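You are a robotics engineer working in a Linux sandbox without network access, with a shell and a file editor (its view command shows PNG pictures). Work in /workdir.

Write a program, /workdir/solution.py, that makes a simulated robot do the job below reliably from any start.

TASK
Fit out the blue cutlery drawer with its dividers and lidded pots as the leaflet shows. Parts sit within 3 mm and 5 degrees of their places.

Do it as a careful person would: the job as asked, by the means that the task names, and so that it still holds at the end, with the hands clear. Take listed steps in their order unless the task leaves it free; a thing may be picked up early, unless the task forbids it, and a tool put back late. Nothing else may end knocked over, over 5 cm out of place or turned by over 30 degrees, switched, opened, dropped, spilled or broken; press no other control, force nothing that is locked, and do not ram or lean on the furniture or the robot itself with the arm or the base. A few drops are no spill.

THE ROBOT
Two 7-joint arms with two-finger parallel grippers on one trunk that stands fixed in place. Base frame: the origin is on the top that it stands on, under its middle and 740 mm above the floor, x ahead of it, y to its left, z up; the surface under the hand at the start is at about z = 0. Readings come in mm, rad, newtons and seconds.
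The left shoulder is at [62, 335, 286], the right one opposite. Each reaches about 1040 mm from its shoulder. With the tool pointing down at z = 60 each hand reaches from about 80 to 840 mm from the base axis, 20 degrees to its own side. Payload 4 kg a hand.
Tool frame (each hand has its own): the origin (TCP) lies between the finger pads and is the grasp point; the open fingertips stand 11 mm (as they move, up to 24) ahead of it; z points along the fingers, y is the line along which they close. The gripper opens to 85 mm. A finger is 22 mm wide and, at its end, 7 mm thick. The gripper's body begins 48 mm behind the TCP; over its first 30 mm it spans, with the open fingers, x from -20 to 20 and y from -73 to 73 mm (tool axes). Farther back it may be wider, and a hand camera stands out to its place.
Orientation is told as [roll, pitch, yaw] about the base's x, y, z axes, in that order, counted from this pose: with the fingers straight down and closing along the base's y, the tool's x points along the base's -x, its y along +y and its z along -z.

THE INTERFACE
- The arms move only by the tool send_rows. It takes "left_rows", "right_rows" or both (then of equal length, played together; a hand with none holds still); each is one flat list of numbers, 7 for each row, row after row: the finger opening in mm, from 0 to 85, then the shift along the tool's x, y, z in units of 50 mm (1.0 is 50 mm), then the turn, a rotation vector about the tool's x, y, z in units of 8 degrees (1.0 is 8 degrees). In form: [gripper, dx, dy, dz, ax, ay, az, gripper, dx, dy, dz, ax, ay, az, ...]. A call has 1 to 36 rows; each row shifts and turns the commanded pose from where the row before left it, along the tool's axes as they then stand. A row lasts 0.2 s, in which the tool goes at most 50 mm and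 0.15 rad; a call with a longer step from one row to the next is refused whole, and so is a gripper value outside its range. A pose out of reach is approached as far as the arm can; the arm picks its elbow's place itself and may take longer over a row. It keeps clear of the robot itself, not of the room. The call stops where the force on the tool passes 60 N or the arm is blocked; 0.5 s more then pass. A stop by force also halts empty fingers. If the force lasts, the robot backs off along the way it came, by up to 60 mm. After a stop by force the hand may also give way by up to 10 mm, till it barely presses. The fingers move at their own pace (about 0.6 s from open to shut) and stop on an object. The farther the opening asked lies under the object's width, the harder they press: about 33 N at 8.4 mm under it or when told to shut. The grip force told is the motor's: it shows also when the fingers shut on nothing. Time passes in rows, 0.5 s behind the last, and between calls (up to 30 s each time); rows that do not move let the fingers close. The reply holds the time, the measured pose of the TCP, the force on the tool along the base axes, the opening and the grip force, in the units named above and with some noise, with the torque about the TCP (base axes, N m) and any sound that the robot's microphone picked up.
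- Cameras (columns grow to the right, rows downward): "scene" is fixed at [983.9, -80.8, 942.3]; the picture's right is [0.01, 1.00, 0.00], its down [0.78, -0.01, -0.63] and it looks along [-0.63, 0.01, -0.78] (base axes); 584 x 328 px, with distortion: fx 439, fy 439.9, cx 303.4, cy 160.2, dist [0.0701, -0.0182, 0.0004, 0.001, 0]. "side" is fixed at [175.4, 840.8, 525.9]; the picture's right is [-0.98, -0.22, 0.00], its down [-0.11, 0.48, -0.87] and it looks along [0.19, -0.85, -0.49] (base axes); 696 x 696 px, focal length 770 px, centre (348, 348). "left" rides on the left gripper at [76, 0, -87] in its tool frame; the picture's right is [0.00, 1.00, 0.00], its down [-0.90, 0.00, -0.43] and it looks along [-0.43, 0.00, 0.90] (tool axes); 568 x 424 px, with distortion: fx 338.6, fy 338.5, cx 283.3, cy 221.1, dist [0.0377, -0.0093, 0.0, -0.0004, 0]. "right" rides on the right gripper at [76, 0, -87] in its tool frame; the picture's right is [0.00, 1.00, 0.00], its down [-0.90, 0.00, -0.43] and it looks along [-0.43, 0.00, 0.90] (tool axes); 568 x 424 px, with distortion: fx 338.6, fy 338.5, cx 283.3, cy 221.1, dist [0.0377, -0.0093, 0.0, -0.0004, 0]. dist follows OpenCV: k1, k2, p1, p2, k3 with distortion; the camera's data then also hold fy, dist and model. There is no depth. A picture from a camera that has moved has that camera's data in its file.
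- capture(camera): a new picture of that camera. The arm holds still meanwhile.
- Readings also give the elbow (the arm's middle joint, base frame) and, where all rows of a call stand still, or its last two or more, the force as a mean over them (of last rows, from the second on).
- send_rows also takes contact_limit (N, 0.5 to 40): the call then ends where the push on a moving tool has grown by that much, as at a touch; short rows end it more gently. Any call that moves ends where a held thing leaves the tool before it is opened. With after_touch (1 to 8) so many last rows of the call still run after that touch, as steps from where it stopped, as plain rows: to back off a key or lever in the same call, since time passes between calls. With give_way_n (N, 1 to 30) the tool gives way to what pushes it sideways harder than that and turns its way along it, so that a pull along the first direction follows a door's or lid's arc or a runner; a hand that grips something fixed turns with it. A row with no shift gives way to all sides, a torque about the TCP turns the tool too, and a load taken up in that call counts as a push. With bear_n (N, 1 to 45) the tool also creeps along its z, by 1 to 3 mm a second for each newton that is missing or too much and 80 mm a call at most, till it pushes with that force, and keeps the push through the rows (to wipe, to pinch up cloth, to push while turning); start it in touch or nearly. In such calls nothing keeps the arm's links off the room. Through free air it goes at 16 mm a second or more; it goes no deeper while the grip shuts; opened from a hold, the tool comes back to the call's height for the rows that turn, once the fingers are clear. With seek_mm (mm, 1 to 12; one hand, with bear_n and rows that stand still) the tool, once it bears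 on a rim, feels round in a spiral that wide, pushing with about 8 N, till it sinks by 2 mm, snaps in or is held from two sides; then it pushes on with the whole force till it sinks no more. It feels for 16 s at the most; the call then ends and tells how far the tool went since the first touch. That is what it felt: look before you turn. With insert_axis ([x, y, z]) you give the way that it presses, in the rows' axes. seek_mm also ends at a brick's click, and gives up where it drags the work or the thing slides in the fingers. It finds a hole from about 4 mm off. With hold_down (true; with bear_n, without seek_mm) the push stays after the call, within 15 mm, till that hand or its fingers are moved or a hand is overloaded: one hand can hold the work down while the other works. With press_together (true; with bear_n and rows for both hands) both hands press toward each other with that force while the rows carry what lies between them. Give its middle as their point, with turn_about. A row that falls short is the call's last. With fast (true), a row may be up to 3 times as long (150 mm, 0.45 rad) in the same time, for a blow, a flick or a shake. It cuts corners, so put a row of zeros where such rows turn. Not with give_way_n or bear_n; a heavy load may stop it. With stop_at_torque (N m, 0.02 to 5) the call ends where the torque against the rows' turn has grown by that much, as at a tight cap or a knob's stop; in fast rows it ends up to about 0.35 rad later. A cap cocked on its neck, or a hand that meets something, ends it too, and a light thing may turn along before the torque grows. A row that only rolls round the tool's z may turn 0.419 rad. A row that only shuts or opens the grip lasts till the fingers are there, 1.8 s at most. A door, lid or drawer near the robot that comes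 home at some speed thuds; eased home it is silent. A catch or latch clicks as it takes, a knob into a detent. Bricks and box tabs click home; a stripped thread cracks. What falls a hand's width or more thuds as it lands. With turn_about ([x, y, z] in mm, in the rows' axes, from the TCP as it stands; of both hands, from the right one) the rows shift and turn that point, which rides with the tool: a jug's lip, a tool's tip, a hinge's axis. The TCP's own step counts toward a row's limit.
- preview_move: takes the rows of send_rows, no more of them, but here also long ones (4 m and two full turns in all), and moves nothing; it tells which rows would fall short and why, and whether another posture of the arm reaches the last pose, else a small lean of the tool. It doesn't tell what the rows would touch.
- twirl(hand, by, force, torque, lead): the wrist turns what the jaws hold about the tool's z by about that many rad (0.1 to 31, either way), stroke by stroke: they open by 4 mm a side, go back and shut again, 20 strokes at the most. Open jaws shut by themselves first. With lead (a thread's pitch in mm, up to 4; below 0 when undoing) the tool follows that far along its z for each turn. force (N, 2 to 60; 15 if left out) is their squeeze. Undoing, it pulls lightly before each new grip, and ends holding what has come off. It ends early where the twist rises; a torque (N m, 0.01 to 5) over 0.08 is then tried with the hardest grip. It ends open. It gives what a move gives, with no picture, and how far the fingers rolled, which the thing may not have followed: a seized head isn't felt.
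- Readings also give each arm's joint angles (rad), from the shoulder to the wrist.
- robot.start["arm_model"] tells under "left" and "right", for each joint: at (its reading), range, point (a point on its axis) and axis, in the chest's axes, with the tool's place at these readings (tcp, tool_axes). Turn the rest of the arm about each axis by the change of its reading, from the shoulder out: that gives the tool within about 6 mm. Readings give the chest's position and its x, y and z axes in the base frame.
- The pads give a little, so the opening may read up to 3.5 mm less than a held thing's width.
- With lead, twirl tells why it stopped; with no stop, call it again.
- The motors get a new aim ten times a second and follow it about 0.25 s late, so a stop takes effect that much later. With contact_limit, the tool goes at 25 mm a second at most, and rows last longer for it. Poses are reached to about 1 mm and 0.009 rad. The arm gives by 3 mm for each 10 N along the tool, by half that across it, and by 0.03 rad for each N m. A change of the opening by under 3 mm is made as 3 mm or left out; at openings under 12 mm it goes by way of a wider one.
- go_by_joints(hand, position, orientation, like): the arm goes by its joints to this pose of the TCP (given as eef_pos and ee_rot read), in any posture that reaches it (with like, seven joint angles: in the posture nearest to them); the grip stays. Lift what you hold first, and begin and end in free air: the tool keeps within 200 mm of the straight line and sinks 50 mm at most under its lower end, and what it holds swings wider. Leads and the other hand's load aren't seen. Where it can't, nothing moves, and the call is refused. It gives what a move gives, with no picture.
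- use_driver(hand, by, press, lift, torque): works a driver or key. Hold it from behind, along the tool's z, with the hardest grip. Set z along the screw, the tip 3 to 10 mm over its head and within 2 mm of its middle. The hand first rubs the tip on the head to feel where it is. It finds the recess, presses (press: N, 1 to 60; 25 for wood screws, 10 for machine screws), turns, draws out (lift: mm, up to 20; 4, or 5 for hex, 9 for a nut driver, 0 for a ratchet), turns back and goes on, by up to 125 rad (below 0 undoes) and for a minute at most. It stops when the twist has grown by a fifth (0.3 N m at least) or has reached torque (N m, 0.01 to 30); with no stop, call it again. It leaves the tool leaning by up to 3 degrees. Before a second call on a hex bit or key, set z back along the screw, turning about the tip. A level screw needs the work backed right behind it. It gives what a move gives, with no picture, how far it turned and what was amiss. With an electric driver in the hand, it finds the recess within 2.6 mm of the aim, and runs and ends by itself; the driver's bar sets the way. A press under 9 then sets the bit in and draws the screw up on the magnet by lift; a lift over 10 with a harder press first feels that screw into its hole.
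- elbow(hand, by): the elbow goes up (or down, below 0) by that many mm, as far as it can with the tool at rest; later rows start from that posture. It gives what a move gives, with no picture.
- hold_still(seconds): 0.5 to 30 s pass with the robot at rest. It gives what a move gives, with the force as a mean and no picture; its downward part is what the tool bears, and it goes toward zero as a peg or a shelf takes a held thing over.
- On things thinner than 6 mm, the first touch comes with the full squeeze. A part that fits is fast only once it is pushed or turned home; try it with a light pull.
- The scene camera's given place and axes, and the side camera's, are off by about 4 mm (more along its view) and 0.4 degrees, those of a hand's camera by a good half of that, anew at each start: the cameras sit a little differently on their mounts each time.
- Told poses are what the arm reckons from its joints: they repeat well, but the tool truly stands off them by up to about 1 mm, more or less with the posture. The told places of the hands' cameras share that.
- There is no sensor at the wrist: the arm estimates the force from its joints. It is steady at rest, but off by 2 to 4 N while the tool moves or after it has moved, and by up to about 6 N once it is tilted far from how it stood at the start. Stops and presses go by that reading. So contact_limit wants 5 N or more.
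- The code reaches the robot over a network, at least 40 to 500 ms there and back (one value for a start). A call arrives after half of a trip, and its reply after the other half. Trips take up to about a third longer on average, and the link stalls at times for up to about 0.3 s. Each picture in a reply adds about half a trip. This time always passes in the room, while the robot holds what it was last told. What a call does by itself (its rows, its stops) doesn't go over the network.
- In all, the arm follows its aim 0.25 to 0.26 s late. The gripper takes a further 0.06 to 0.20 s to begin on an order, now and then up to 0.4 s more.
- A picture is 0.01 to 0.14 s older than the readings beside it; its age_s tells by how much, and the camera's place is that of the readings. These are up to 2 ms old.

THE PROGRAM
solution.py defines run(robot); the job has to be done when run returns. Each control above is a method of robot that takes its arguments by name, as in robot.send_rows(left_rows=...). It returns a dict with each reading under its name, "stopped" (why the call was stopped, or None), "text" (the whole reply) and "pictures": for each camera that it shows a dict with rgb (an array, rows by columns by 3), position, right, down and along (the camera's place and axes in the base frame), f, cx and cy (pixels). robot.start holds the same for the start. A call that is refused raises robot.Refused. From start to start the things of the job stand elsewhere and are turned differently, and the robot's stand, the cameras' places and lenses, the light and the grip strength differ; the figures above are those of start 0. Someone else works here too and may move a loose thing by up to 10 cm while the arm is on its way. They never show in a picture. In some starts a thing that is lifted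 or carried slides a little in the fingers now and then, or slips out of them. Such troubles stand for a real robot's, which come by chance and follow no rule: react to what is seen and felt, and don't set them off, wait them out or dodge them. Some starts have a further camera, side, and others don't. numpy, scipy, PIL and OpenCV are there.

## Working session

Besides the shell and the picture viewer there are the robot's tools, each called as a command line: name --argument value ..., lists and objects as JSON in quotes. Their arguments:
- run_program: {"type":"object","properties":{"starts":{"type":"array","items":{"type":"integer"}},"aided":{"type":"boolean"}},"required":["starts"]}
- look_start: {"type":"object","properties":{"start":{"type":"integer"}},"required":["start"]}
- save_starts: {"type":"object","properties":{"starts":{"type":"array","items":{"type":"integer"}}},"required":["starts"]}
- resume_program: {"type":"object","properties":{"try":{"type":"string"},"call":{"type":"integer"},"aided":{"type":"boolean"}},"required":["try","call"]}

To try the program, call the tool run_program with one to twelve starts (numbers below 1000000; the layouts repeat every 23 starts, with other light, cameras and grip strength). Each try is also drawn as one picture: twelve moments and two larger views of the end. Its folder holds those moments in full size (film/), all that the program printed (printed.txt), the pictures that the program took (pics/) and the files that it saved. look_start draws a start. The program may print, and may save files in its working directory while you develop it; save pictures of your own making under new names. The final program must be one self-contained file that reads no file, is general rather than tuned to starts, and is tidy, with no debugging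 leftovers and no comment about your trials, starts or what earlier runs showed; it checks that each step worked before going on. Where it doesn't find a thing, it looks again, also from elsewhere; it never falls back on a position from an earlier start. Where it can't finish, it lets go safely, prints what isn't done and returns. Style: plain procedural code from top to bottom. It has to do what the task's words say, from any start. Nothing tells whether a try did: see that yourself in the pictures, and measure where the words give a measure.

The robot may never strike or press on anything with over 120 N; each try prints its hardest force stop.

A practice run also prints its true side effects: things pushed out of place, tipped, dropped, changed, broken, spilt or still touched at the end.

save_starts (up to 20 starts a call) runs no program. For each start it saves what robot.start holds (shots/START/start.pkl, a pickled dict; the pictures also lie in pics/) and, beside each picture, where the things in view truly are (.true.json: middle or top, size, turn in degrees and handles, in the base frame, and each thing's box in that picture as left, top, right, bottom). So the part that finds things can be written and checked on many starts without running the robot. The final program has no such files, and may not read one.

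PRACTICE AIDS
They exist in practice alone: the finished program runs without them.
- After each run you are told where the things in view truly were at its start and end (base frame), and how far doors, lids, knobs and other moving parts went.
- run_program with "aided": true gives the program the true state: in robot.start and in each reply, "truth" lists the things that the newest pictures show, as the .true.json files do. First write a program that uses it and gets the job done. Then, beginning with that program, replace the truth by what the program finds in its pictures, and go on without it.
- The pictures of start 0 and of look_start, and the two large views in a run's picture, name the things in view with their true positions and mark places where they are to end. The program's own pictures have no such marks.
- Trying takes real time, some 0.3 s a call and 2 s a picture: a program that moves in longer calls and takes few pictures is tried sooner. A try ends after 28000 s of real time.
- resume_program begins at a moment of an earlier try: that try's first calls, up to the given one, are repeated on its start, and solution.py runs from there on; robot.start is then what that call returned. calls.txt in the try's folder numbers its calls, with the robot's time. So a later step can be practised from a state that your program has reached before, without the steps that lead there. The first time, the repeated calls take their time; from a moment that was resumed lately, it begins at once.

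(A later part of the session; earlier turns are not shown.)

```bash
cd /workdir; cat src/a_head.py src/b_model.py
```

```text
"""Fit out the cutlery drawer with its dividers and lidded pots, as the leaflet shows.

Every thing is found by fitting a model of its edges to the pictures of the hand cameras.
Lengths are in mm, angles in rad unless said otherwise, and poses are 4 x 4 matrices in the
base frame. The drawer's frame lies on the table under the middle of its inside, with x
toward the blue front. A part's frame lies in the middle of its underside, with x along it.
"""
import functools
import itertools

import cv2
import numpy as np
from numpy.linalg import inv, norm
from scipy.spatial.transform import Rotation

# ------------------------------------------------------------------ the kit and the leaflet

FLOOR, WALL_TOP, DIVIDER_TOP, POT_TOP = 8., 57.3, 53., 72.

DRAWER_BOXES = [[(-146.5, 146.5), (-145.5, 145.5), (0, FLOOR)], [(146.5, 164), (-173, 173), (0, 79.5)]]
for side in (-1, 1):
    DRAWER_BOXES.append([(side * 138.5, side * 146.5), (-145.5, 145.5), (FLOOR, WALL_TOP)])
    DRAWER_BOXES.append([(-138.5, 138.5), (side * 137.5, side * 145.5), (FLOOR, WALL_TOP)])
    for span in ((-137.5, -74), (-64, -5), (5, 64), (74, 137.5)):
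        DRAWER_BOXES.append([(side * 134.5, side * 138.5), span, (FLOOR, WALL_TOP)])
    for span in ((-134.5, -75), (-65, 40), (50, 134.5)):
        DRAWER_BOXES.append([span, (side * 133.5, side * 137.5), (FLOOR, WALL_TOP)])

BOARD = (-4.5, 4.5)
SQUARE = (-28.5, 28.5)
BOTH_SIDES = ((-27, -6), (6, 27))

# boxes, unmarked: the shape, with and without edges to fit. top: the height of the outline
# that is searched for. turns: how many ways round it is the same. width, opening, tips: the
# jaws' gap on it, their gap on the way to it, and the height that the fingertips go down to.
# press: the jaws' gap with which it is pressed home, and the point where they do so.
KINDS = {
    'drawer': dict(
        boxes=DRAWER_BOXES,
        unmarked=[[(-166, 146.5), span, (0, 14)] for span in ((-169, -145.5), (145.5, 169))],
        top=WALL_TOP, turns=1),
    'long stand': dict(
        boxes=[[x, y, (0, 12.5)] for x in ((-121, -101), (101, 121)) for y in BOTH_SIDES]),
    'short stand': dict(
        boxes=[[x, y, (0, 12.5)] for x in ((-28, -8), (8, 28)) for y in BOTH_SIDES]),
    'cross divider': dict(
        boxes=[[(-137, 137), BOARD, (0, 22.5)]]
        + [[span, BOARD, (22.5, 45)] for span in ((-137, -74), (-64, -5), (5, 64), (74, 137))],
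        top=45, turns=2, width=9, opening=30, tips=15, press=(0, (25, 0, 45))),
    'long divider': dict(
        boxes=[[span, BOARD, (0, 45)] for span in ((-138, -75), (-65, 40), (50, 138))]
        + [[(-75, -65), BOARD, (22.5, 45)], [(40, 50), (-2, 2), (0, 45)]],
        top=45, turns=1, width=9, opening=30, tips=15, press=(0, (0, 0, 45))),
    'short divider': dict(
        boxes=[[(-32, 32), BOARD, (0, 45)]],
        top=45, turns=2, width=9, opening=30, tips=19, press=(0, (0, 0, 45))),
    'pot': dict(
        boxes=[[SQUARE, SQUARE, (0, 4)]]
        + [[SQUARE, span, (4, 64)] for span in ((-28.5, -24.5), (24.5, 28.5))]
        + [[span, SQUARE, (4, 64)] for span in ((-28.5, -24.5), (24.5, 28.5))],
        top=64, turns=4, width=57, opening=78, tips=52, press=(46, (0, 0, 64))),
    'lid': dict(
        boxes=[[SQUARE, SQUARE, (5, 10)], [(-23.5, 23.5), (-23.5, 23.5), (3, 5)], [(-21, 21), (-21, 21), (0, 3)]],
        unmarked=[[(-8, 8), (-8, 8), (10, 26)]],
        top=10, turns=4, width=16, opening=40, tips=12.5, press=(0, (0, 0, 26))),
}

# The leaflet's steps: the kind, its places (x, y, turn in degrees) in the drawer, the height
# of its underside when it is home, and the height at which it first meets a rim.
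STEPS = [
    ('cross divider', [(-70, 0, 90)], FLOOR, WALL_TOP),
    ('long divider', [(0, -69, 0), (0, 0, 0), (0, 69, 0)], FLOOR, WALL_TOP),
    ('short divider', [(45, 103.5, 90), (45, 34.5, 90)], FLOOR, WALL_TOP),
    ('pot', [(-104.5, -34.5, 0), (-104.5, -103.5, 0)], FLOOR, WALL_TOP),
    ('lid', [(-104.5, -34.5, 0), (-104.5, -103.5, 0)], POT_TOP - 5, POT_TOP),
]

HANDS = ('left', 'right')
FINGERS_DOWN = np.diag([-1., 1., -1.])
UP = np.array([0., 0., 1.])
TRAVEL_HEIGHT = 220.    # of the tool, on its way over everything on the table
CARRY_HEIGHT = 96.      # of a part's underside, on its way to the drawer
TURNING_HEIGHT = 280.   # of the tool, where a fallen part is turned upright

state = {}      # the robot, its latest readings, and what each hand is doing
things = []     # every thing that has been found: kind, model, pose


class Trouble(Exception):
    """A step did not work, and is to be begun anew."""


class Stuck(Exception):
    """The job can't go on."""


# ------------------------------------------------------------------ poses

def unit(vectors):
    return vectors / np.maximum(norm(vectors, axis=-1, keepdims=True), 1e-9)


def spin(vector):
    return cv2.Rodrigues(np.asarray(vector, float))[0]


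def frame(place=(0, 0, 0), axes=np.eye(3)):
    pose = np.eye(4)
    pose[:3, :3], pose[:3, 3] = axes, place
    return pose


def nudge(six):
    return frame(six[:3], spin(six[3:]))


def flat(x, y, turn=0., z=0.):
    return frame((x, y, z), spin((0, 0, turn)))


def raised(pose, by, way=UP):
    return frame(by * way) @ pose


def at_height(pose, z):
    return raised(pose, z - pose[2, 3])


def aloft(pose, height=TRAVEL_HEIGHT):
    return at_height(pose, max(pose[2, 3], height))


def apply(pose, points):
    return np.asarray(points, float) @ pose[:3, :3].T + pose[:3, 3]


def turn_between(a, b):
    """The rotation vector from pose a to pose b, in a's axes."""
    return Rotation.from_matrix(a[:3, :3].T @ b[:3, :3]).as_rotvec()


def distance(a, b):
    return norm(a[:3, 3] - b[:3, 3])


def heading(pose):
    return np.arctan2(pose[1, 0], pose[0, 0])


def tool_pose(x, y, z, turn=0., lean=0.):
    """Fingers down and the camera toward +x, then leaned to raise the camera and turned (degrees)."""
    axes = spin((0, 0, np.radians(turn) + np.pi)) @ spin((0, np.radians(lean), 0)) @ FINGERS_DOWN
    return frame((x, y, z), axes)


def same_poses(thing, pose):
    """All poses in which the thing looks as it does in this one."""
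    turns = KINDS[thing['kind']]['turns']
    return [pose @ flat(0, 0, 2 * np.pi * k / turns) for k in range(turns)]


def nearest_twin(thing, pose, like):
    return min(same_poses(thing, pose), key=lambda twin: norm(turn_between(twin, like)))


# ------------------------------------------------------------------ models made of boxes

def inside(boxes, points):
    return ((points[:, None] > boxes[:, :, 0]) & (points[:, None] < boxes[:, :, 1])).all(2).any(1)


def face_width(boxes, point, normal, across):
    """How far the face with this normal runs on from a point on its edge."""
    steps = np.arange(.25, 40, .5)
    on_face = point + steps[:, None] * across
    runs = inside(boxes, on_face - .1 * normal) & ~inside(boxes, on_face + .1 * normal)
    return steps[np.argmin(np.append(runs[:-1], False))]


def edge_model(kind):
    """Points along the edges of a kind's boxes, each with its two faces' normals and extents."""
    boxes = np.sort(np.array(KINDS[kind]['boxes'], float), 2)
    whole = np.sort(np.array(KINDS[kind]['boxes'] + KINDS[kind].get('unmarked', []), float), 2)
    spacing = {'drawer': 6, 'short divider': 2, 'lid': 2}.get(kind, 3)
    axes, rows, shares = np.eye(3), [], []
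    quarters = list(itertools.product((-1, 1), (-1, 1)))
    for k in range(3):
        i, j = (k + 1) % 3, (k + 2) % 3
        stations = np.arange(boxes[:, k].min() + .25, boxes[:, k].max(), .5)
        for a, b in itertools.product(np.unique(boxes[:, i]), np.unique(boxes[:, j])):
            line = stations[:, None] * axes[k] + a * axes[i] + b * axes[j]
            filled = np.array([inside(boxes, line + .1 * (p * axes[i] + q * axes[j])) for p, q in quarters]).T
            for run in np.split(np.arange(len(line)), np.flatnonzero((filled[1:] != filled[:-1]).any(1)) + 1):
                pattern = filled[run[0]]
                if pattern.sum() not in ((1, 3) if kind == 'drawer' else (1,)):
                    continue
                outward = -1 if pattern.sum() == 1 else 1
                p, q = quarters[np.argmax(pattern == (outward < 0))]
                n1, n2 = outward * p * axes[i], outward * q * axes[j]
                middle, length = line[run].mean(0), len(run) / 2
                f1 = outward * n2 * face_width(boxes, middle, n1, outward * n2)
                f2 = outward * n1 * face_width(boxes, middle, n2, outward * n1)
                count = max(1, int(length / spacing))
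                for along in (np.arange(count) - (count - 1) / 2) * spacing:
                    rows.append([middle + along * axes[k], axes[k], n1, n2, f1, f2])
                    shares.append(count ** -.5)
    rows = np.array(rows)
    if 'divider' in kind:   # the ends taper toward the foot
        x, _, z = rows[:, 0].T
        rows[:, 0, 0] -= np.sign(x) * (np.abs(x) == boxes[:, 0].max()) * np.maximum(2 - z / 5, 0)
    return dict(boxes=whole, points=rows[:, 0], along=rows[:, 1], normals=rows[:, 2:4], faces=rows[:, 4:6],
                shares=np.array(shares))


MODELS = {kind: edge_model(kind) for kind in KINDS}


def tip_ahead(gap):
    """How far the fingertips stand ahead of the TCP at this opening."""
    return np.sqrt(57 ** 2 - (gap / 2 - 6) ** 2) - 32.7


def finger_boxes(gap):
    tip, half = tip_ahead(gap), gap / 2
    one = np.array([[(-11, 11), (half, half + 7), (tip - 14, tip)],
                    [(-11, 11), (half, half + 15), (tip - 38, tip - 14)],
                    [(-19, 19), (half - 1, half + 22), (tip - 75, tip - 37)],
                    [(-16, 16), (half + 12, min(half + 55, 75)), (-90, tip - 46)]])
    other = one.copy()
    other[:, 1] = -one[:, 1, ::-1]
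    return np.vstack([one, other])


def hand_boxes(gap):
    """The fingers, the gripper's body, its camera and the wrist, in the tool's frame."""
    return np.array([*finger_boxes(gap), [(-20, 20), (-40, 40), (-80, -48)], [(-38, 38), (-45, 45), (-150, -55)],
                     [(50, 105), (-40, 40), (-125, -70)], [(-42, 42), (-42, 42), (-330, -150)]])


def points_in(boxes, spacing):
    grids = [np.meshgrid(*(np.linspace(low, high, int((high - low) / spacing) + 2) for low, high in box)) for box in boxes]
    return np.vstack([np.stack(grid, -1).reshape(-1, 3) for grid in grids])


def bounds(boxes):
    return np.stack([boxes[:, :, 0].min(0), boxes[:, :, 1].max(0)], 1)[None]


def away_from(boxes, points):
    """How far each point is from the nearest box; less than zero inside one."""
    beyond = np.maximum(boxes[:, :, 0] - points[:, None], points[:, None] - boxes[:, :, 1])
    return (norm(np.maximum(beyond, 0), axis=2) + np.minimum(beyond.max(2), 0)).min(1)


def first_hits(boxes, eye, rays):
    """After how many of its own lengths each ray from the eye meets one of the boxes."""
    rays = np.where(np.abs(rays) < 1e-9, 1e-9, rays)[:, None]
    low, high = (boxes[:, :, 0] - eye) / rays, (boxes[:, :, 1] - eye) / rays
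    enter, leave = np.minimum(low, high).max(2), np.maximum(low, high).min(2)
    return np.where((enter < leave) & (leave > 0), enter, np.inf).min(1)


def hits_on(screens, eye, rays):
    """The same for boxes that each come with a pose, and with an eye and rays in the base frame."""
    hits = np.full(len(rays), np.inf)
    for boxes, pose in screens:
        start, ways = apply(inv(pose), eye), rays @ pose[:3, :3]
        near = first_hits(bounds(boxes), start, ways) < hits
        hits[near] = np.minimum(hits[near], first_hits(boxes, start, ways[near]))
    return hits
```

```bash
cd /workdir; cat src/c_vision.py src/d_find.py
```

```text
# ------------------------------------------------------------------ seeing

COLUMN = np.array([[(-42., 42), (-42, 42), (0, 340)]])
LIGHT_AND_COLOUR = np.float32([[.6, 1.5, .4], [.6, 0, -.8], [.6, -1.5, .4]])


def make_shot(hand, picture, tool, screens):
    rgb = picture['rgb'].astype(np.float32)
    rgb *= 100 / max(rgb.mean(), 20)
    soft = cv2.GaussianBlur(rgb, (0, 0), 1.)
    tints = (soft[..., :2] - soft[..., 2:]) / (soft.sum(2, keepdims=True) + 30)
    warmth, yellow = np.moveaxis(tints - np.percentile(tints, 35, axis=(0, 1)), 2, 0).astype(np.float32)
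    return dict(picture, hand=hand, tool=tool, image=rgb @ LIGHT_AND_COLOUR, warmth=warmth, yellow=yellow, screens=screens)


def camera(shot):
    return shot['tool'] @ state['mount'][shot['hand']]


def pixels(shot, points):
    """Where points given in the camera's frame fall in its picture."""
    depth = np.maximum(points[..., 2], 1.)
    x, y = np.clip(points[..., 0] / depth, -1.5, 1.5), np.clip(points[..., 1] / depth, -1.5, 1.5)
    k1, k2, p1, p2, k3 = shot.get('dist', np.zeros(5))
    r = x * x + y * y
    swell = 1 + r * (k1 + r * (k2 + r * k3))
    x, y = x * swell + 2 * p1 * x * y + p2 * (r + 2 * x * x), y * swell + p1 * (r + 2 * y * y) + 2 * p2 * x * y
    return np.stack([shot['cx'] + shot['f'] * x, shot['cy'] + shot.get('fy', shot['f']) * y], -1)


def in_picture(shot, spots, margin=5):
    height, width = shot['warmth'].shape
    return (spots > margin).all(-1) & (spots < [width - 1 - margin, height - 1 - margin]).all(-1)


def sample(image, spots):
    spots = spots.astype(np.float32)
    return cv2.remap(image, spots[..., 0], spots[..., 1], cv2.INTER_LINEAR, borderMode=cv2.BORDER_REPLICATE)


def screened(shot, points, but=None):
    """Which points (base frame) the robot or a known thing hides from the camera."""
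    screens = shot['screens'] + [(MODELS[thing['kind']]['boxes'] + [-.5, .5], thing['pose']) for thing in things if thing is not but]
    eye = camera(shot)[:3, 3]
    return hits_on(screens, eye, points - eye) < 1


def edges_in_sight(shot, thing, view):
    """The thing's edge points that the picture shows, when view is its pose in the camera's frame.

    Gives their numbers, their normals in the picture, whether they lie on the thing's outline,
    and whether another edge runs so close that the two blur into one.
    """
    model = MODELS[thing['kind']]
    points, eye = model['points'], inv(view)[:3, 3]
    ahead = apply(view, points)
    spots = pixels(shot, ahead)
    along = pixels(shot, apply(view, points + model['along'])) - spots
    scale = norm(along, axis=1)
    normals = along[:, ::-1] * [1, -1] / np.maximum(scale, 1e-6)[:, None]
    facing = np.einsum('nkj,nj->nk', model['normals'], eye - points) > 0
    far_sides = pixels(shot, apply(view, points[:, None] + model['faces'])) - spots[:, None]
    widths = np.einsum('nkj,nj->nk', far_sides, normals)
    blurred, outline = (facing & (np.abs(widths) < 3)).any(1), ~facing.all(1)
    seen = (ahead[:, 2] > 20) & in_picture(shot, spots) & facing.any(1) & (outline | ~blurred)
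    seen &= scale * ahead[:, 2] / shot['f'] > .25
    seen[seen] = first_hits(model['boxes'], eye, (points + .15 * model['normals'].sum(1) - eye)[seen]) > 1
    seen[seen] = ~screened(shot, apply(camera(shot), ahead[seen]), thing)
    normals *= np.where(outline, -np.sign((widths * facing).sum(1)), 1)[:, None]
    return np.flatnonzero(seen), normals[seen], outline[seen], blurred[seen]


def edge_offsets(shot, spots, normals, reach):
    """How far along each normal the clearest near edge lies (px), and how clear it is (0 to 1)."""
    steps = np.arange(-np.ceil(reach) - 2, np.ceil(reach) + 2.01, .5)
    across = spots[:, None] + steps[None, :, None] * normals[:, None]
    along = (normals[:, ::-1] * [1, -1])[:, None]
    profile = sum(sample(shot['image'], across + k * along) for k in range(-2, 3)) / 5
    slope = norm(profile[:, 4:] + profile[:, 3:-1] - profile[:, 1:-3] - profile[:, :-4], axis=2) / 3
    steps = steps[2:-2]
    peaks = (slope[:, 1:-1] >= slope[:, :-2]) & (slope[:, 1:-1] > slope[:, 2:])
    merit = peaks * slope[:, 1:-1] * np.exp(-(steps[1:-1] / reach) ** 2)
    rows, best = np.arange(len(spots)), merit.argmax(1) + 1
    before, peak, after = slope[rows, best - 1], slope[rows, best], slope[rows, best + 1]
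    offsets = steps[best] + .25 * (before - after) / np.minimum(before - 2 * peak + after, -1e-6)
    found = merit.max(1) > 0
    return offsets * found, np.clip(peak / 10, 0, 1) ** 2 * found


def fit(shots, thing, spread, pivot=None, capture=3., mount_spread=(0,) * 6):
    """Fit the thing's edges to the pictures, starting from its pose.

    spread tells how unsure that pose is along and about the pivot's axes (the thing's own, if
    none is given); capture is how far off an edge may be. With mount_spread, the error of the
    camera's mount is fitted too. Gives the pose, and how far the mount must be put right.
    """
    points = MODELS[thing['kind']]['points']
    pivot = thing['pose'] if pivot is None else pivot
    rest = inv(pivot) @ thing['pose']
    spread = np.array([*spread, *mount_spread], float)
    free = np.flatnonzero(spread)
    x = np.zeros(12)

    def view(shot, x):
        change = x * spread
        return inv(camera(shot) @ nudge(change[6:])) @ pivot @ nudge(change[:6]) @ rest

    for share in (1, .7, .45, .3, 0, 0):
        errors, slopes, weights, limits = [], [], [], []
        for shot in shots:
            numbers, normals, outline, blurred = edges_in_sight(shot, thing, view(shot, x))
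            if len(numbers) < 6:
                continue
            ahead = apply(view(shot, x), points[numbers])
            spots = pixels(shot, ahead)
            reach = np.clip(share * capture * shot['f'] / np.median(ahead[:, 2]), 2, 30)
            offsets, clear = edge_offsets(shot, spots, normals, reach)
            moved = [pixels(shot, apply(view(shot, x + 1e-3 * np.eye(12)[k]), points[numbers])) for k in free]
            slopes.append(((np.array(moved) - spots) * normals).sum(2).T / 1e-3)
            errors.append(-offsets)
            weights.append(clear * np.where(blurred, .2, 1) * np.where(outline | (share < .5), 1, .1))
            limits.append(np.full(len(numbers), reach / 3))
        if not errors:
            break
        errors, slopes, weights, limits = map(np.concatenate, (errors, slopes, weights, limits))
        step = np.zeros(len(free))
        for slack in (3, 2, 1, 1, 1, 1):
            trust = weights / (1 + ((errors + slopes @ step) / (slack * limits)) ** 2) ** 2 / .25
            step = -np.linalg.solve(slopes.T * trust @ slopes + np.eye(len(free)), slopes.T * trust @ errors + x[free])
        x[free] += step
    return pivot @ nudge((x * spread)[:6]) @ rest, nudge((x * spread)[6:])


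def likeness(shot, thing):
    """How well the picture bears the thing out (0 to 1), or None if it hardly shows its place."""
    model = MODELS[thing['kind']]
    view = inv(camera(shot)) @ thing['pose']
    numbers, normals, outline, blurred = edges_in_sight(shot, thing, view)
    if outline.sum() < 20:
        return None
    spots = pixels(shot, apply(view, model['points'][numbers]))
    offsets, clear = edge_offsets(shot, spots, normals, 3)
    hits = np.minimum(3 * clear, 1) * np.exp(-(offsets / np.where(blurred, 2, 1.3)) ** 4)
    weights = model['shares'][numbers] * np.where(outline, 1, .3)
    wooden = sample(shot['warmth'], (spots - 2 * normals)[None, outline]) > .02
    value = np.average(hits, weights=weights) * min(1, wooden.mean() / .6)
    if thing['kind'] == 'lid':
        ring = np.array([(np.cos(a), np.sin(a), 0) for a in np.arange(8) * np.pi / 4])
        knob, plate = sample(shot['yellow'], pixels(shot, apply(view, [ring * 4 + (0, 0, 26), ring * 23 + (0, 0, 10)])))
        value *= np.clip(.7 + 15 * (knob.mean() - np.median(plate)), .6, 1) if inv(view)[2, 3] > 26 else .85
    return value


def overall_likeness(shots, thing):
    """The mean likeness in the two pictures that show the thing best."""
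    values = sorted(value for value in (likeness(shot, thing) for shot in shots) if value is not None)
    return np.mean(values[-2:]) if values else 0.


def outline_spots(shots, kind, area, count):
    """Likely poses of a kind within an area (x0, x1, y0, y1).

    The pictures are laid onto the level of the kind's top, where its outline has its true shape.
    """
    model, top = MODELS[kind], KINDS[kind]['top']
    cell = 3. if kind == 'drawer' else 2.
    chosen = np.isclose(model['points'][:, 2], top) & (model['normals'][:, :, 2].sum(1) == 1)
    points, along, shares = model['points'][chosen], model['along'][chosen], model['shares'][chosen]
    inward = model['faces'][chosen].sum(1) * [1, 1, 0]
    inward /= norm(inward, axis=1)[:, None]
    radius = int(norm(points[:, :2], axis=1).max() / cell) + 5
    xs, ys = (np.arange(low - radius * cell, high + radius * cell, cell) for low, high in (area[:2], area[2:]))
    level = np.stack(np.broadcast_arrays(xs[:, None], ys, top), -1)
    layers, views = np.zeros((3, len(xs), len(ys)), np.float32), 0
    for shot in shots:
        spots = pixels(shot, apply(inv(camera(shot)), level))
        eye, coarse = camera(shot)[:3, 3], level[::3, ::3]
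        behind = eye + (coarse - eye) * (eye[2] - FLOOR - 1) / (eye[2] - top)
        covered = screened(shot, behind.reshape(-1, 3)).reshape(coarse.shape[:2])
        valid = in_picture(shot, spots) & ~covered.repeat(3, 0).repeat(3, 1)[:len(xs), :len(ys)]
        laid = cv2.GaussianBlur(sample(cv2.GaussianBlur(shot['image'], (0, 0), .8), spots), (0, 0), .6)
        dx, dy = cv2.Sobel(laid, cv2.CV_32F, 0, 1) / 8, cv2.Sobel(laid, cv2.CV_32F, 1, 0) / 8
        power = (dx * dx + dy * dy).sum(2) + 9 ** 2
        layers += valid * np.array([(dy * dy - dx * dx).sum(2) / power, -2 * (dx * dy).sum(2) / power,
                                    np.clip(sample(shot['warmth'], spots) / .04, 0, 1)])
        views = views + valid
    layers /= np.maximum(views, 1).astype(np.float32)
    best, best_turn = np.zeros(layers.shape[1:]), np.zeros(layers.shape[1:])
    for turn in np.arange(0, 2 * np.pi / max(KINDS[kind]['turns'], 2), min(.08, 1.6 / radius)):
        angles = 2 * (np.arctan2(along[:, 1], along[:, 0]) + turn)
        sums = []
        for layer, where, values in ((0, points, np.cos(angles)), (1, points, np.sin(angles)),
                                     (2, points + 2 * inward, 1), (2, points - 5 * inward, 1)):
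            kernel = np.zeros((2 * radius + 1,) * 2, np.float32)
            np.add.at(kernel, tuple(np.rint(apply(flat(0, 0, turn), where)[:, :2] / cell + radius).astype(int).T), values * shares)
            sums.append(cv2.filter2D(layers[layer], -1, kernel / shares.sum(), borderType=cv2.BORDER_CONSTANT))
        score = (sums[0] + sums[1]) * sums[2] * (1 - .3 * sums[3])
        best_turn[score > best] = turn
        best = np.maximum(best, score)
    best[:radius] = best[-radius:] = best[:, :radius] = best[:, -radius:] = 0
    poses = []
    while len(poses) < count and best.max() > .12:
        i, j = np.unravel_index(best.argmax(), best.shape)
        poses.append(flat(xs[i], ys[j], best_turn[i, j]))
        best[(np.abs(apply(inv(poses[-1]), level)[..., :2]) < np.maximum(.6 * points[:, :2].max(0), 7)).all(2)] = 0
    return poses


# ------------------------------------------------------------------ finding things

ON_TABLE = (4, 4, .15, .002, .002, .06)


def overlaps(thing, other):
    """Whether the two would stand in each other."""
    points = apply(inv(other['pose']) @ thing['pose'], MODELS[thing['kind']]['points'])
    return 'stand' not in other['kind'] and inside(bounds(MODELS[other['kind']]['boxes']) + [-2, 2], points).any()


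def search(shots, kinds, area):
    """Add to the known things those of these kinds that the pictures show standing in the area."""
    found = []
    for kind in kinds:
        for pose in outline_spots(shots, kind, area, 7):
            for turn in (0, np.pi)[:1 + (KINDS[kind]['turns'] == 1)]:
                thing = dict(kind=kind, pose=pose @ flat(0, 0, turn), home=False)
                thing['pose'] = fit(shots, thing, ON_TABLE)[0]
                found.append((overall_likeness(shots, thing), thing))
    for value, thing in sorted(found, key=lambda pair: -pair[0]):
        if value > .66 and missing(thing['kind']) and not any(overlaps(thing, other) for other in things):
            things.append(thing)


def missing(kind):
    """How many parts of this kind have still to be found."""
    wanted = sum(len(places) for name, places, _, _ in STEPS if name == kind)
    return wanted - sum(thing['kind'] == kind for thing in things)
```

```bash
cd /workdir; cat src/d_hunt.py src/e_arm.py
```

```text
# ------------------------------------------------------------------ finding a part that has fallen
# It may lie in any pose. Many poses are tried against the edges that no known thing accounts
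# for, and the best are varied and tried again until they fit.

DIRECTIONS = 12


def strange_edges(shot):
    """The edges by wood that no known thing accounts for, in the picture with its distortion undone.

    Gives them as rays, the distance to the nearest of each direction, and how deep each pixel can see.
    """
    height, width = shot['warmth'].shape
    centre, eye = np.array([shot['cx'], shot['cy']]), camera(shot)
    rays = np.dstack([(np.mgrid[:width, :height].T - centre) / shot['f'], np.ones((height, width))])
    spots = pixels(shot, 100 * rays)
    image = cv2.GaussianBlur(sample(shot['image'], spots), (0, 0), 1.)
    dx, dy = cv2.Sobel(image, cv2.CV_32F, 1, 0), cv2.Sobel(image, cv2.CV_32F, 0, 1)
    angle = np.arctan2(2 * (dx * dy).sum(2), (dx * dx - dy * dy).sum(2)) / 2
    strength = np.sqrt((dx * dx + dy * dy).sum(2))
    edges = cv2.Canny(np.int16(strength * np.cos(angle)), np.int16(strength * np.sin(angle)), 20, 40, L2gradient=True) > 0
    edges &= cv2.dilate(sample(shot['warmth'], spots), np.ones((7, 7), np.uint8)) > .025

    def depth_of(screens):
        coarse = rays[::2, ::2]
        hits = hits_on(screens, eye[:3, 3], coarse.reshape(-1, 3) @ eye[:3, :3].T).reshape(coarse.shape[:2])
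        return np.float32(hits.repeat(2, 0).repeat(2, 1)[:height, :width])

    known = cv2.dilate(np.uint8((depth_of(shot['screens']) < np.inf) | ~in_picture(shot, spots)), np.ones((7, 7), np.uint8))
    for thing in things:
        model, view = MODELS[thing['kind']], inv(eye) @ thing['pose']
        numbers = edges_in_sight(shot, thing, view)[0]
        ends = apply(view, model['points'][numbers, None] + model['along'][numbers, None] * [[-2.5], [2.5]])
        cv2.polylines(known, list(np.int32(np.rint(centre + shot['f'] * ends[..., :2] / ends[..., 2:]))), False, 1, 3)
    edges &= known == 0
    depth = depth_of([(MODELS[thing['kind']]['boxes'], thing['pose']) for thing in things]) * 1.01
    nearness = [cv2.distanceTransform(np.uint8(~edges | (np.abs(np.sin(angle - k * np.pi / DIRECTIONS)) > .3)), cv2.DIST_L2, 3)
                for k in range(DIRECTIONS)]
    along = np.stack([-np.sin(angle[edges]), np.cos(angle[edges]), 0 * angle[edges]], 1)
    return dict(eye=eye, f=shot['f'], centre=centre, distances=np.minimum(nearness, 50), depth=np.where(known, 0, depth),
                rays=rays[edges] @ eye[:3, :3].T, planes=np.cross(rays[edges], along) @ eye[:3, :3].T)


def support(maps, kind, poses, blur, every=1):
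    """For each pose, how many pixels of its edges the strange edges bear out, less a share of all that should show."""
    model, total = MODELS[kind], np.zeros(len(poses))
    points, along, normals = (np.float32(model[name][::every]) for name in ('points', 'along', 'normals'))
    for found in maps:
        views = np.float32(inv(found['eye']) @ poses)
        axes, places = views[:, :3, :3].transpose(1, 0, 2), views[:, :3, 3].T
        (x, y, z), (ax, ay, az) = axes @ points.T + places[..., None], axes @ along.T
        z = np.maximum(z, 20)
        x, y = x / z, y / z
        eyes = -np.einsum('inj,in->nj', axes, places)
        first, second = (eyes @ normals[:, k].T > (points * normals[:, k]).sum(1) for k in (0, 1))
        height, width = found['depth'].shape
        column = np.int32(np.clip(found['centre'][0] + .5 + found['f'] * x, 0, width - 1))
        row = np.int32(np.clip(found['centre'][1] + .5 + found['f'] * y, 0, height - 1))
        ax, ay = ax - x * az, ay - y * az
        direction = np.int32(np.arctan2(-ax, ay) * DIRECTIONS / np.pi + 2 * DIRECTIONS + .5) % DIRECTIONS
        weights = ((first ^ second) + .4 * (first & second)) * (z < found['depth'][row, column]) * np.hypot(ax, ay)
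        total += (weights * (np.exp(-(found['distances'][direction, row, column] / blur) ** 2) - .3)).sum(1)
    return total * every


def guesses(maps, kind, near, radius, count, dice):
    """Poses that each lay one edge of the part, mostly a level one, along a strange edge."""
    model = MODELS[kind]
    eyes = np.vstack([np.tile(found['eye'][:3, 3], (len(found['rays']), 1)) for found in maps])
    rays, planes = (np.vstack([found[name] for found in maps]) for name in ('rays', 'planes'))
    close = np.flatnonzero(norm(eyes + rays * (near[2] - eyes[:, 2:]) / rays[:, 2:] - near, axis=1) < radius)
    if len(close) < 30:
        return np.zeros((0, 4, 4))
    pick, point = dice.choice(close, count), dice.integers(len(model['points']), size=count)
    places = eyes[pick] + rays[pick] * (dice.uniform(5, 90, (count, 1)) - eyes[pick, 2:]) / rays[pick, 2:]
    planes = unit(planes[pick])
    level = unit(np.cross(planes, UP))
    slope = dice.normal(size=(count, 1)) * dice.choice((.01, .15, .6), (count, 1))
    line = (level * np.cos(slope) + np.cross(planes, level) * np.sin(slope)) * dice.choice((-1, 1), (count, 1))
    across = unit(np.cross(UP, line))
    roll = dice.integers(4, size=(count, 1)) * np.pi / 2 + dice.normal(size=(count, 1)) * dice.choice((.01, .2, .8), (count, 1))
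    across = across * np.cos(roll) + np.cross(line, across) * np.sin(roll)
    own = model['along'][point], model['normals'][point, 0]
    poses = np.tile(np.eye(4), (count, 1, 1))
    poses[:, :3, :3] = np.stack([line, across, np.cross(line, across)], 2) @ np.stack([*own, np.cross(*own)], 1)
    poses[:, :3, 3] = places - np.einsum('nij,nj->ni', poses[:, :3, :3], model['points'][point])
    lowest = (poses[:, 2, :3] @ model['points'][::7].T).min(1) + poses[:, 2, 3]
    return poses[(lowest > -4) & (lowest < 80)]


def middle_of(kind):
    points = MODELS[kind]['points']
    return (points.min(0) + points.max(0)) / 2


def hunt(maps, kind, near, radius):
    """The poses, best first, in which a part of this kind best explains the strange edges round a point."""
    dice, middle = np.random.default_rng(len(state['failed'])), frame(middle_of(kind))
    size, points = np.ptp(MODELS[kind]['points'], axis=0), len(MODELS[kind]['points'])
    levers = np.hypot(np.roll(size, 1), np.roll(size, 2)) / 2
    poses = guesses(maps, kind, near, radius, 150000, dice)
    if not len(poses):
        return []
    scores = np.concatenate([support(maps, kind, batch, 5, points // 45) for batch in np.array_split(poses, 50)])
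    for keep, blur in ((400, 5), (250, 4), (120, 3), (60, 2), (30, 1.5)):
        poses = poses[np.argsort(-scores)[:keep]]
        for _ in range(6):
            steps = dice.normal(size=(12 * len(poses), 6)) * dice.choice((0, .3, 1, 3), (12 * len(poses), 6)) * blur / 2
            steps[::12] = 0
            changes = np.tile(np.eye(4), (len(steps), 1, 1))
            changes[:, :3, :3], changes[:, :3, 3] = Rotation.from_rotvec(steps[:, 3:] / levers).as_matrix(), steps[:, :3]
            varied = poses.repeat(12, 0) @ middle @ changes @ inv(middle)
            scores = support(maps, kind, varied, blur, points // 90).reshape(-1, 12)
            poses, scores = varied[12 * np.arange(len(poses)) + scores.argmax(1)], scores.max(1)
    distinct = []
    for pose in poses[np.argsort(-scores)]:
        if all(distance(pose @ middle, other @ middle) > 5 or norm(turn_between(pose, other)) > .25 for other in distinct):
            distinct.append(pose)
    return distinct[:6]


def look_alikes(kind, pose):
    """The poses in which a part fills about the same space as in this one."""
    middle, quarter = frame(middle_of(kind)), np.pi / 2
    turns = [(0, 0, 0), (np.pi, 0, 0)]
    if kind == 'long divider':
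        turns += [(0, np.pi, 0), (0, 0, np.pi)]
    if kind == 'pot':
        turns += [(quarter, 0, 0), (-quarter, 0, 0), (0, quarter, 0), (0, -quarter, 0)]
    return [pose @ middle @ frame(axes=spin(turn)) @ inv(middle) for turn in turns]


def room_of(thing):
    """How far the thing is from the table or the nearest other thing; less than zero if it is in one."""
    points = apply(thing['pose'], points_in(MODELS[thing['kind']]['boxes'], 4))
    return min(points[:, 2].min(), room_around(points, thing))


def best_fit(shots, maps, kind, poses):
    """Fit a part to the pictures from each of the poses, and give the one that they bear out best."""
    found = []
    for pose in poses:
        thing = dict(kind=kind, pose=pose, home=False)
        thing['pose'] = fit(shots, thing, (3, 3, 3, .06, .06, .06), pose @ frame(middle_of(kind)))[0]
        values = [value for value in (likeness(shot, thing) for shot in shots) if value is not None] or [0]
        merit = max(support(maps, kind, thing['pose'][None], 2)[0], 0) ** .5 * np.mean(values)
        merit /= 1 + (max(0, abs(room_of(thing)) - 2) / 8) ** 2
        found.append((merit * (1.1 if thing['pose'][2, 2] > .9 else 1), thing))
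    return max(found, key=lambda pair: pair[0], default=(0, None))[1]


# ------------------------------------------------------------------ the arms

def call(control, **arguments):
    """Use one of the robot's controls, keep its readings, and tell why it stopped, if it did."""
    reply = getattr(state['robot'], control)(**arguments)
    state['readings'] = reply
    return reply['stopped']


def tool(hand):
    readings = state['readings']
    return frame(readings[hand + '_eef_pos'], Rotation.from_euler('xyz', readings[hand + '_ee_rot']).as_matrix() @ FINGERS_DOWN)


def gap(hand):
    return state['readings'][hand + '_finger_gap']


def shoulder(hand):
    return np.array([*state['arms'][hand]['point'][0][:2], state['chest'][2, 3]])


def chain(hand, angles):
    """The tool's pose, and the joints' points and axes, at these joint angles."""
    arm, moved, points, axes = state['arms'][hand], state['chest'], [], []
    for point, axis, at, angle in zip(np.array(arm['point']), np.array(arm['axis']), arm['at'], angles):
        points.append(apply(moved, point))
        axes.append(moved[:3, :3] @ axis)
        turned = spin(axis / norm(axis) * (angle - at))
        moved = moved @ frame(point - turned @ point, turned)
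    return moved @ frame(arm['tcp'], np.array(arm['tool_axes']).T), np.array(points), np.array(axes)


def wrist(pose):
    return apply(pose, (0, 0, -310))


def turning_sense(hand):
    """The sense in which the first and the last joint turn a downward tool, seen from above."""
    return np.sign(state['arms'][hand]['axis'][0][2])


def posture(hand, pose):
    """Joint angles that reach the pose with the elbow up and well within range, or None."""
    out = wrist(pose) - shoulder(hand)
    if not 252 < norm(out) < 715:
        return None
    up, bearing = turning_sense(hand), np.arctan2(out[1], out[0])
    angles = np.array([up * bearing, .6, 0, 1.6, 0, 1, up * ((heading(pose) - bearing + np.pi) % (2 * np.pi) - np.pi)])
    for _ in range(30):
        reached, points, axes = chain(hand, angles)
        error = np.append((pose - reached)[:3, 3] / 300, reached[:3, :3] @ turn_between(reached, pose))
        if norm(error) < 1e-3:
            limits = np.array(state['arms'][hand]['range'])[:, 1] - [.3, .2, .2, .02, 1.4, .15, .3]
            return angles if (np.abs(angles) < limits).all() and angles[5] > .15 else None
        slopes = np.vstack([np.cross(axes, reached[:3, 3] - points).T / 300, axes.T]) * [1, 1, 0, 1, 1, 1, 1]
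        step = slopes.T @ np.linalg.solve(slopes @ slopes.T + 1e-4 * np.eye(6), error)
        angles += step * min(1, .5 / np.abs(step).max())
    return None


def send(hand, rows, **options):
    for first in range(0, len(rows), 36):
        numbers = [float(number) for row in rows[first:first + 36] for number in row]
        stopped = call('send_rows', **{hand + '_rows': numbers}, **options)
        if stopped:
            return stopped
    return None


def rows_for(hand, move, step):
    """Rows that shift the tool by this vector (base frame), in steps of at most so many mm."""
    count = int(max(1, np.ceil(norm(move) / step)))
    return [[state['opening'][hand], *(move @ tool(hand)[:3, :3] / count / 50), 0, 0, 0]] * count


def shift(hand, move, step=25., **options):
    """Move straight without turning; tells why the move stopped, if it did."""
    return send(hand, rows_for(hand, np.asarray(move, float), step), **options)


def glide(hand, goal, step=25., **options):
    return shift(hand, (goal - tool(hand))[:3, 3], step, **options)


def jaws(hand, opening):
    state['opening'][hand] = opening
    send(hand, [[opening, 0, 0, 0, 0, 0, 0]])


def rise(hand, height):
    if tool(hand)[2, 3] < height - 5 and glide(hand, at_height(tool(hand), height)):
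        raise Trouble('the hand was stopped on its way up')


def swing(hand, goal, angles=None, splits=2):
    """Go through free air to a pose, by the joints, with the elbow up."""
    angles = posture(hand, goal) if angles is None else np.array(angles)
    if angles is None:
        raise Trouble('a pose is out of reach')
    orientation = Rotation.from_matrix(goal[:3, :3] @ FINGERS_DOWN).as_euler('xyz')
    try:
        stopped = call('go_by_joints', hand=hand, position=goal[:3, 3].tolist(),
                       orientation=orientation.tolist(), like=angles.tolist())
    except state['robot'].Refused as refusal:
        if not splits:
            raise Trouble('the arm found no way') from refusal
        halfway = (angles + state['readings'][hand + '_joint angles']) / 2
        swing(hand, aloft(chain(hand, halfway)[0]), halfway, splits - 1)
        swing(hand, goal, angles, splits - 1)
    else:
        if stopped:
            raise Trouble('the hand was stopped on its way')


def settle(hand, goal):
    """Come to a near pose as closely as the joints' friction allows."""
    aim = goal
    for _ in range(4):
        swing(hand, aim, state['readings'][hand + '_joint angles'])
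        error = inv(tool(hand)) @ goal
        if norm(error[:3, 3]) < .45 and norm(turn_between(tool(hand), goal)) < .003:
            return
        aim = aim @ nudge(.5 * np.append(error[:3, 3], turn_between(tool(hand), goal)))


def park(hand):
    """Take the hand up and out to its own side."""
    if not state['parked'][hand]:
        rise(hand, TRAVEL_HEIGHT)
        side = np.sign(shoulder(hand)[1])
        swing(hand, tool_pose(*(shoulder(hand)[:2] + [250, side * 220]), 330, side * 40))
        state['parked'][hand] = True


def travel(hand, goal):
    """Go to a pose over everything on the table, with the other hand out of the way."""
    park(HANDS[hand == 'left'])
    state['parked'][hand] = False
    rise(hand, TRAVEL_HEIGHT)
    swing(hand, aloft(goal))
    if goal[2, 3] < TRAVEL_HEIGHT and glide(hand, goal):
        raise Trouble('the hand was stopped on its way down')


def carry(hand, goal):
    """Go level to a pose, in hops so short that the tool keeps its height."""
    start, angles = tool(hand), posture(hand, goal)
    if angles is None:
        raise Trouble('a pose is out of reach')
    change = angles - state['readings'][hand + '_joint angles']
    turn = heading(goal) - heading(start)
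    turn += 2 * np.pi * np.round((turning_sense(hand) * (change[0] + change[6]) - turn) / (2 * np.pi))
    hops = int(max(distance(start, goal) / 80, abs(turn) / .6)) + 1
    for share in np.arange(1, hops) / hops:
        hop = frame((start + share * (goal - start))[:3, 3], spin(share * turn * UP) @ start[:3, :3])
        outward = (wrist(hop) - shoulder(hand)) * [1, 1, 0]
        for wider in range(0, 200, 10):
            if posture(hand, raised(hop, wider, outward / norm(outward))) is not None:
                swing(hand, raised(hop, wider, outward / norm(outward)))
                break
    swing(hand, goal)


def look(hand):
    other = HANDS[hand == 'left']
    screens = [(finger_boxes(gap(hand)) + [-1.5, 1.5], tool(hand)), (hand_boxes(gap(other)) + [-3, 3], tool(other))]
    screens += [(COLUMN, flat(*shoulder(name)[:2])) for name in HANDS]
    return make_shot(hand, state['robot'].capture(camera=hand)['pictures'][hand], tool(hand), screens)


def look_from(hand, pose):
    travel(hand, pose)
    send(hand, [[state['opening'][hand], 0, 0, 0, 0, 0, 0]])
    return look(hand)
```

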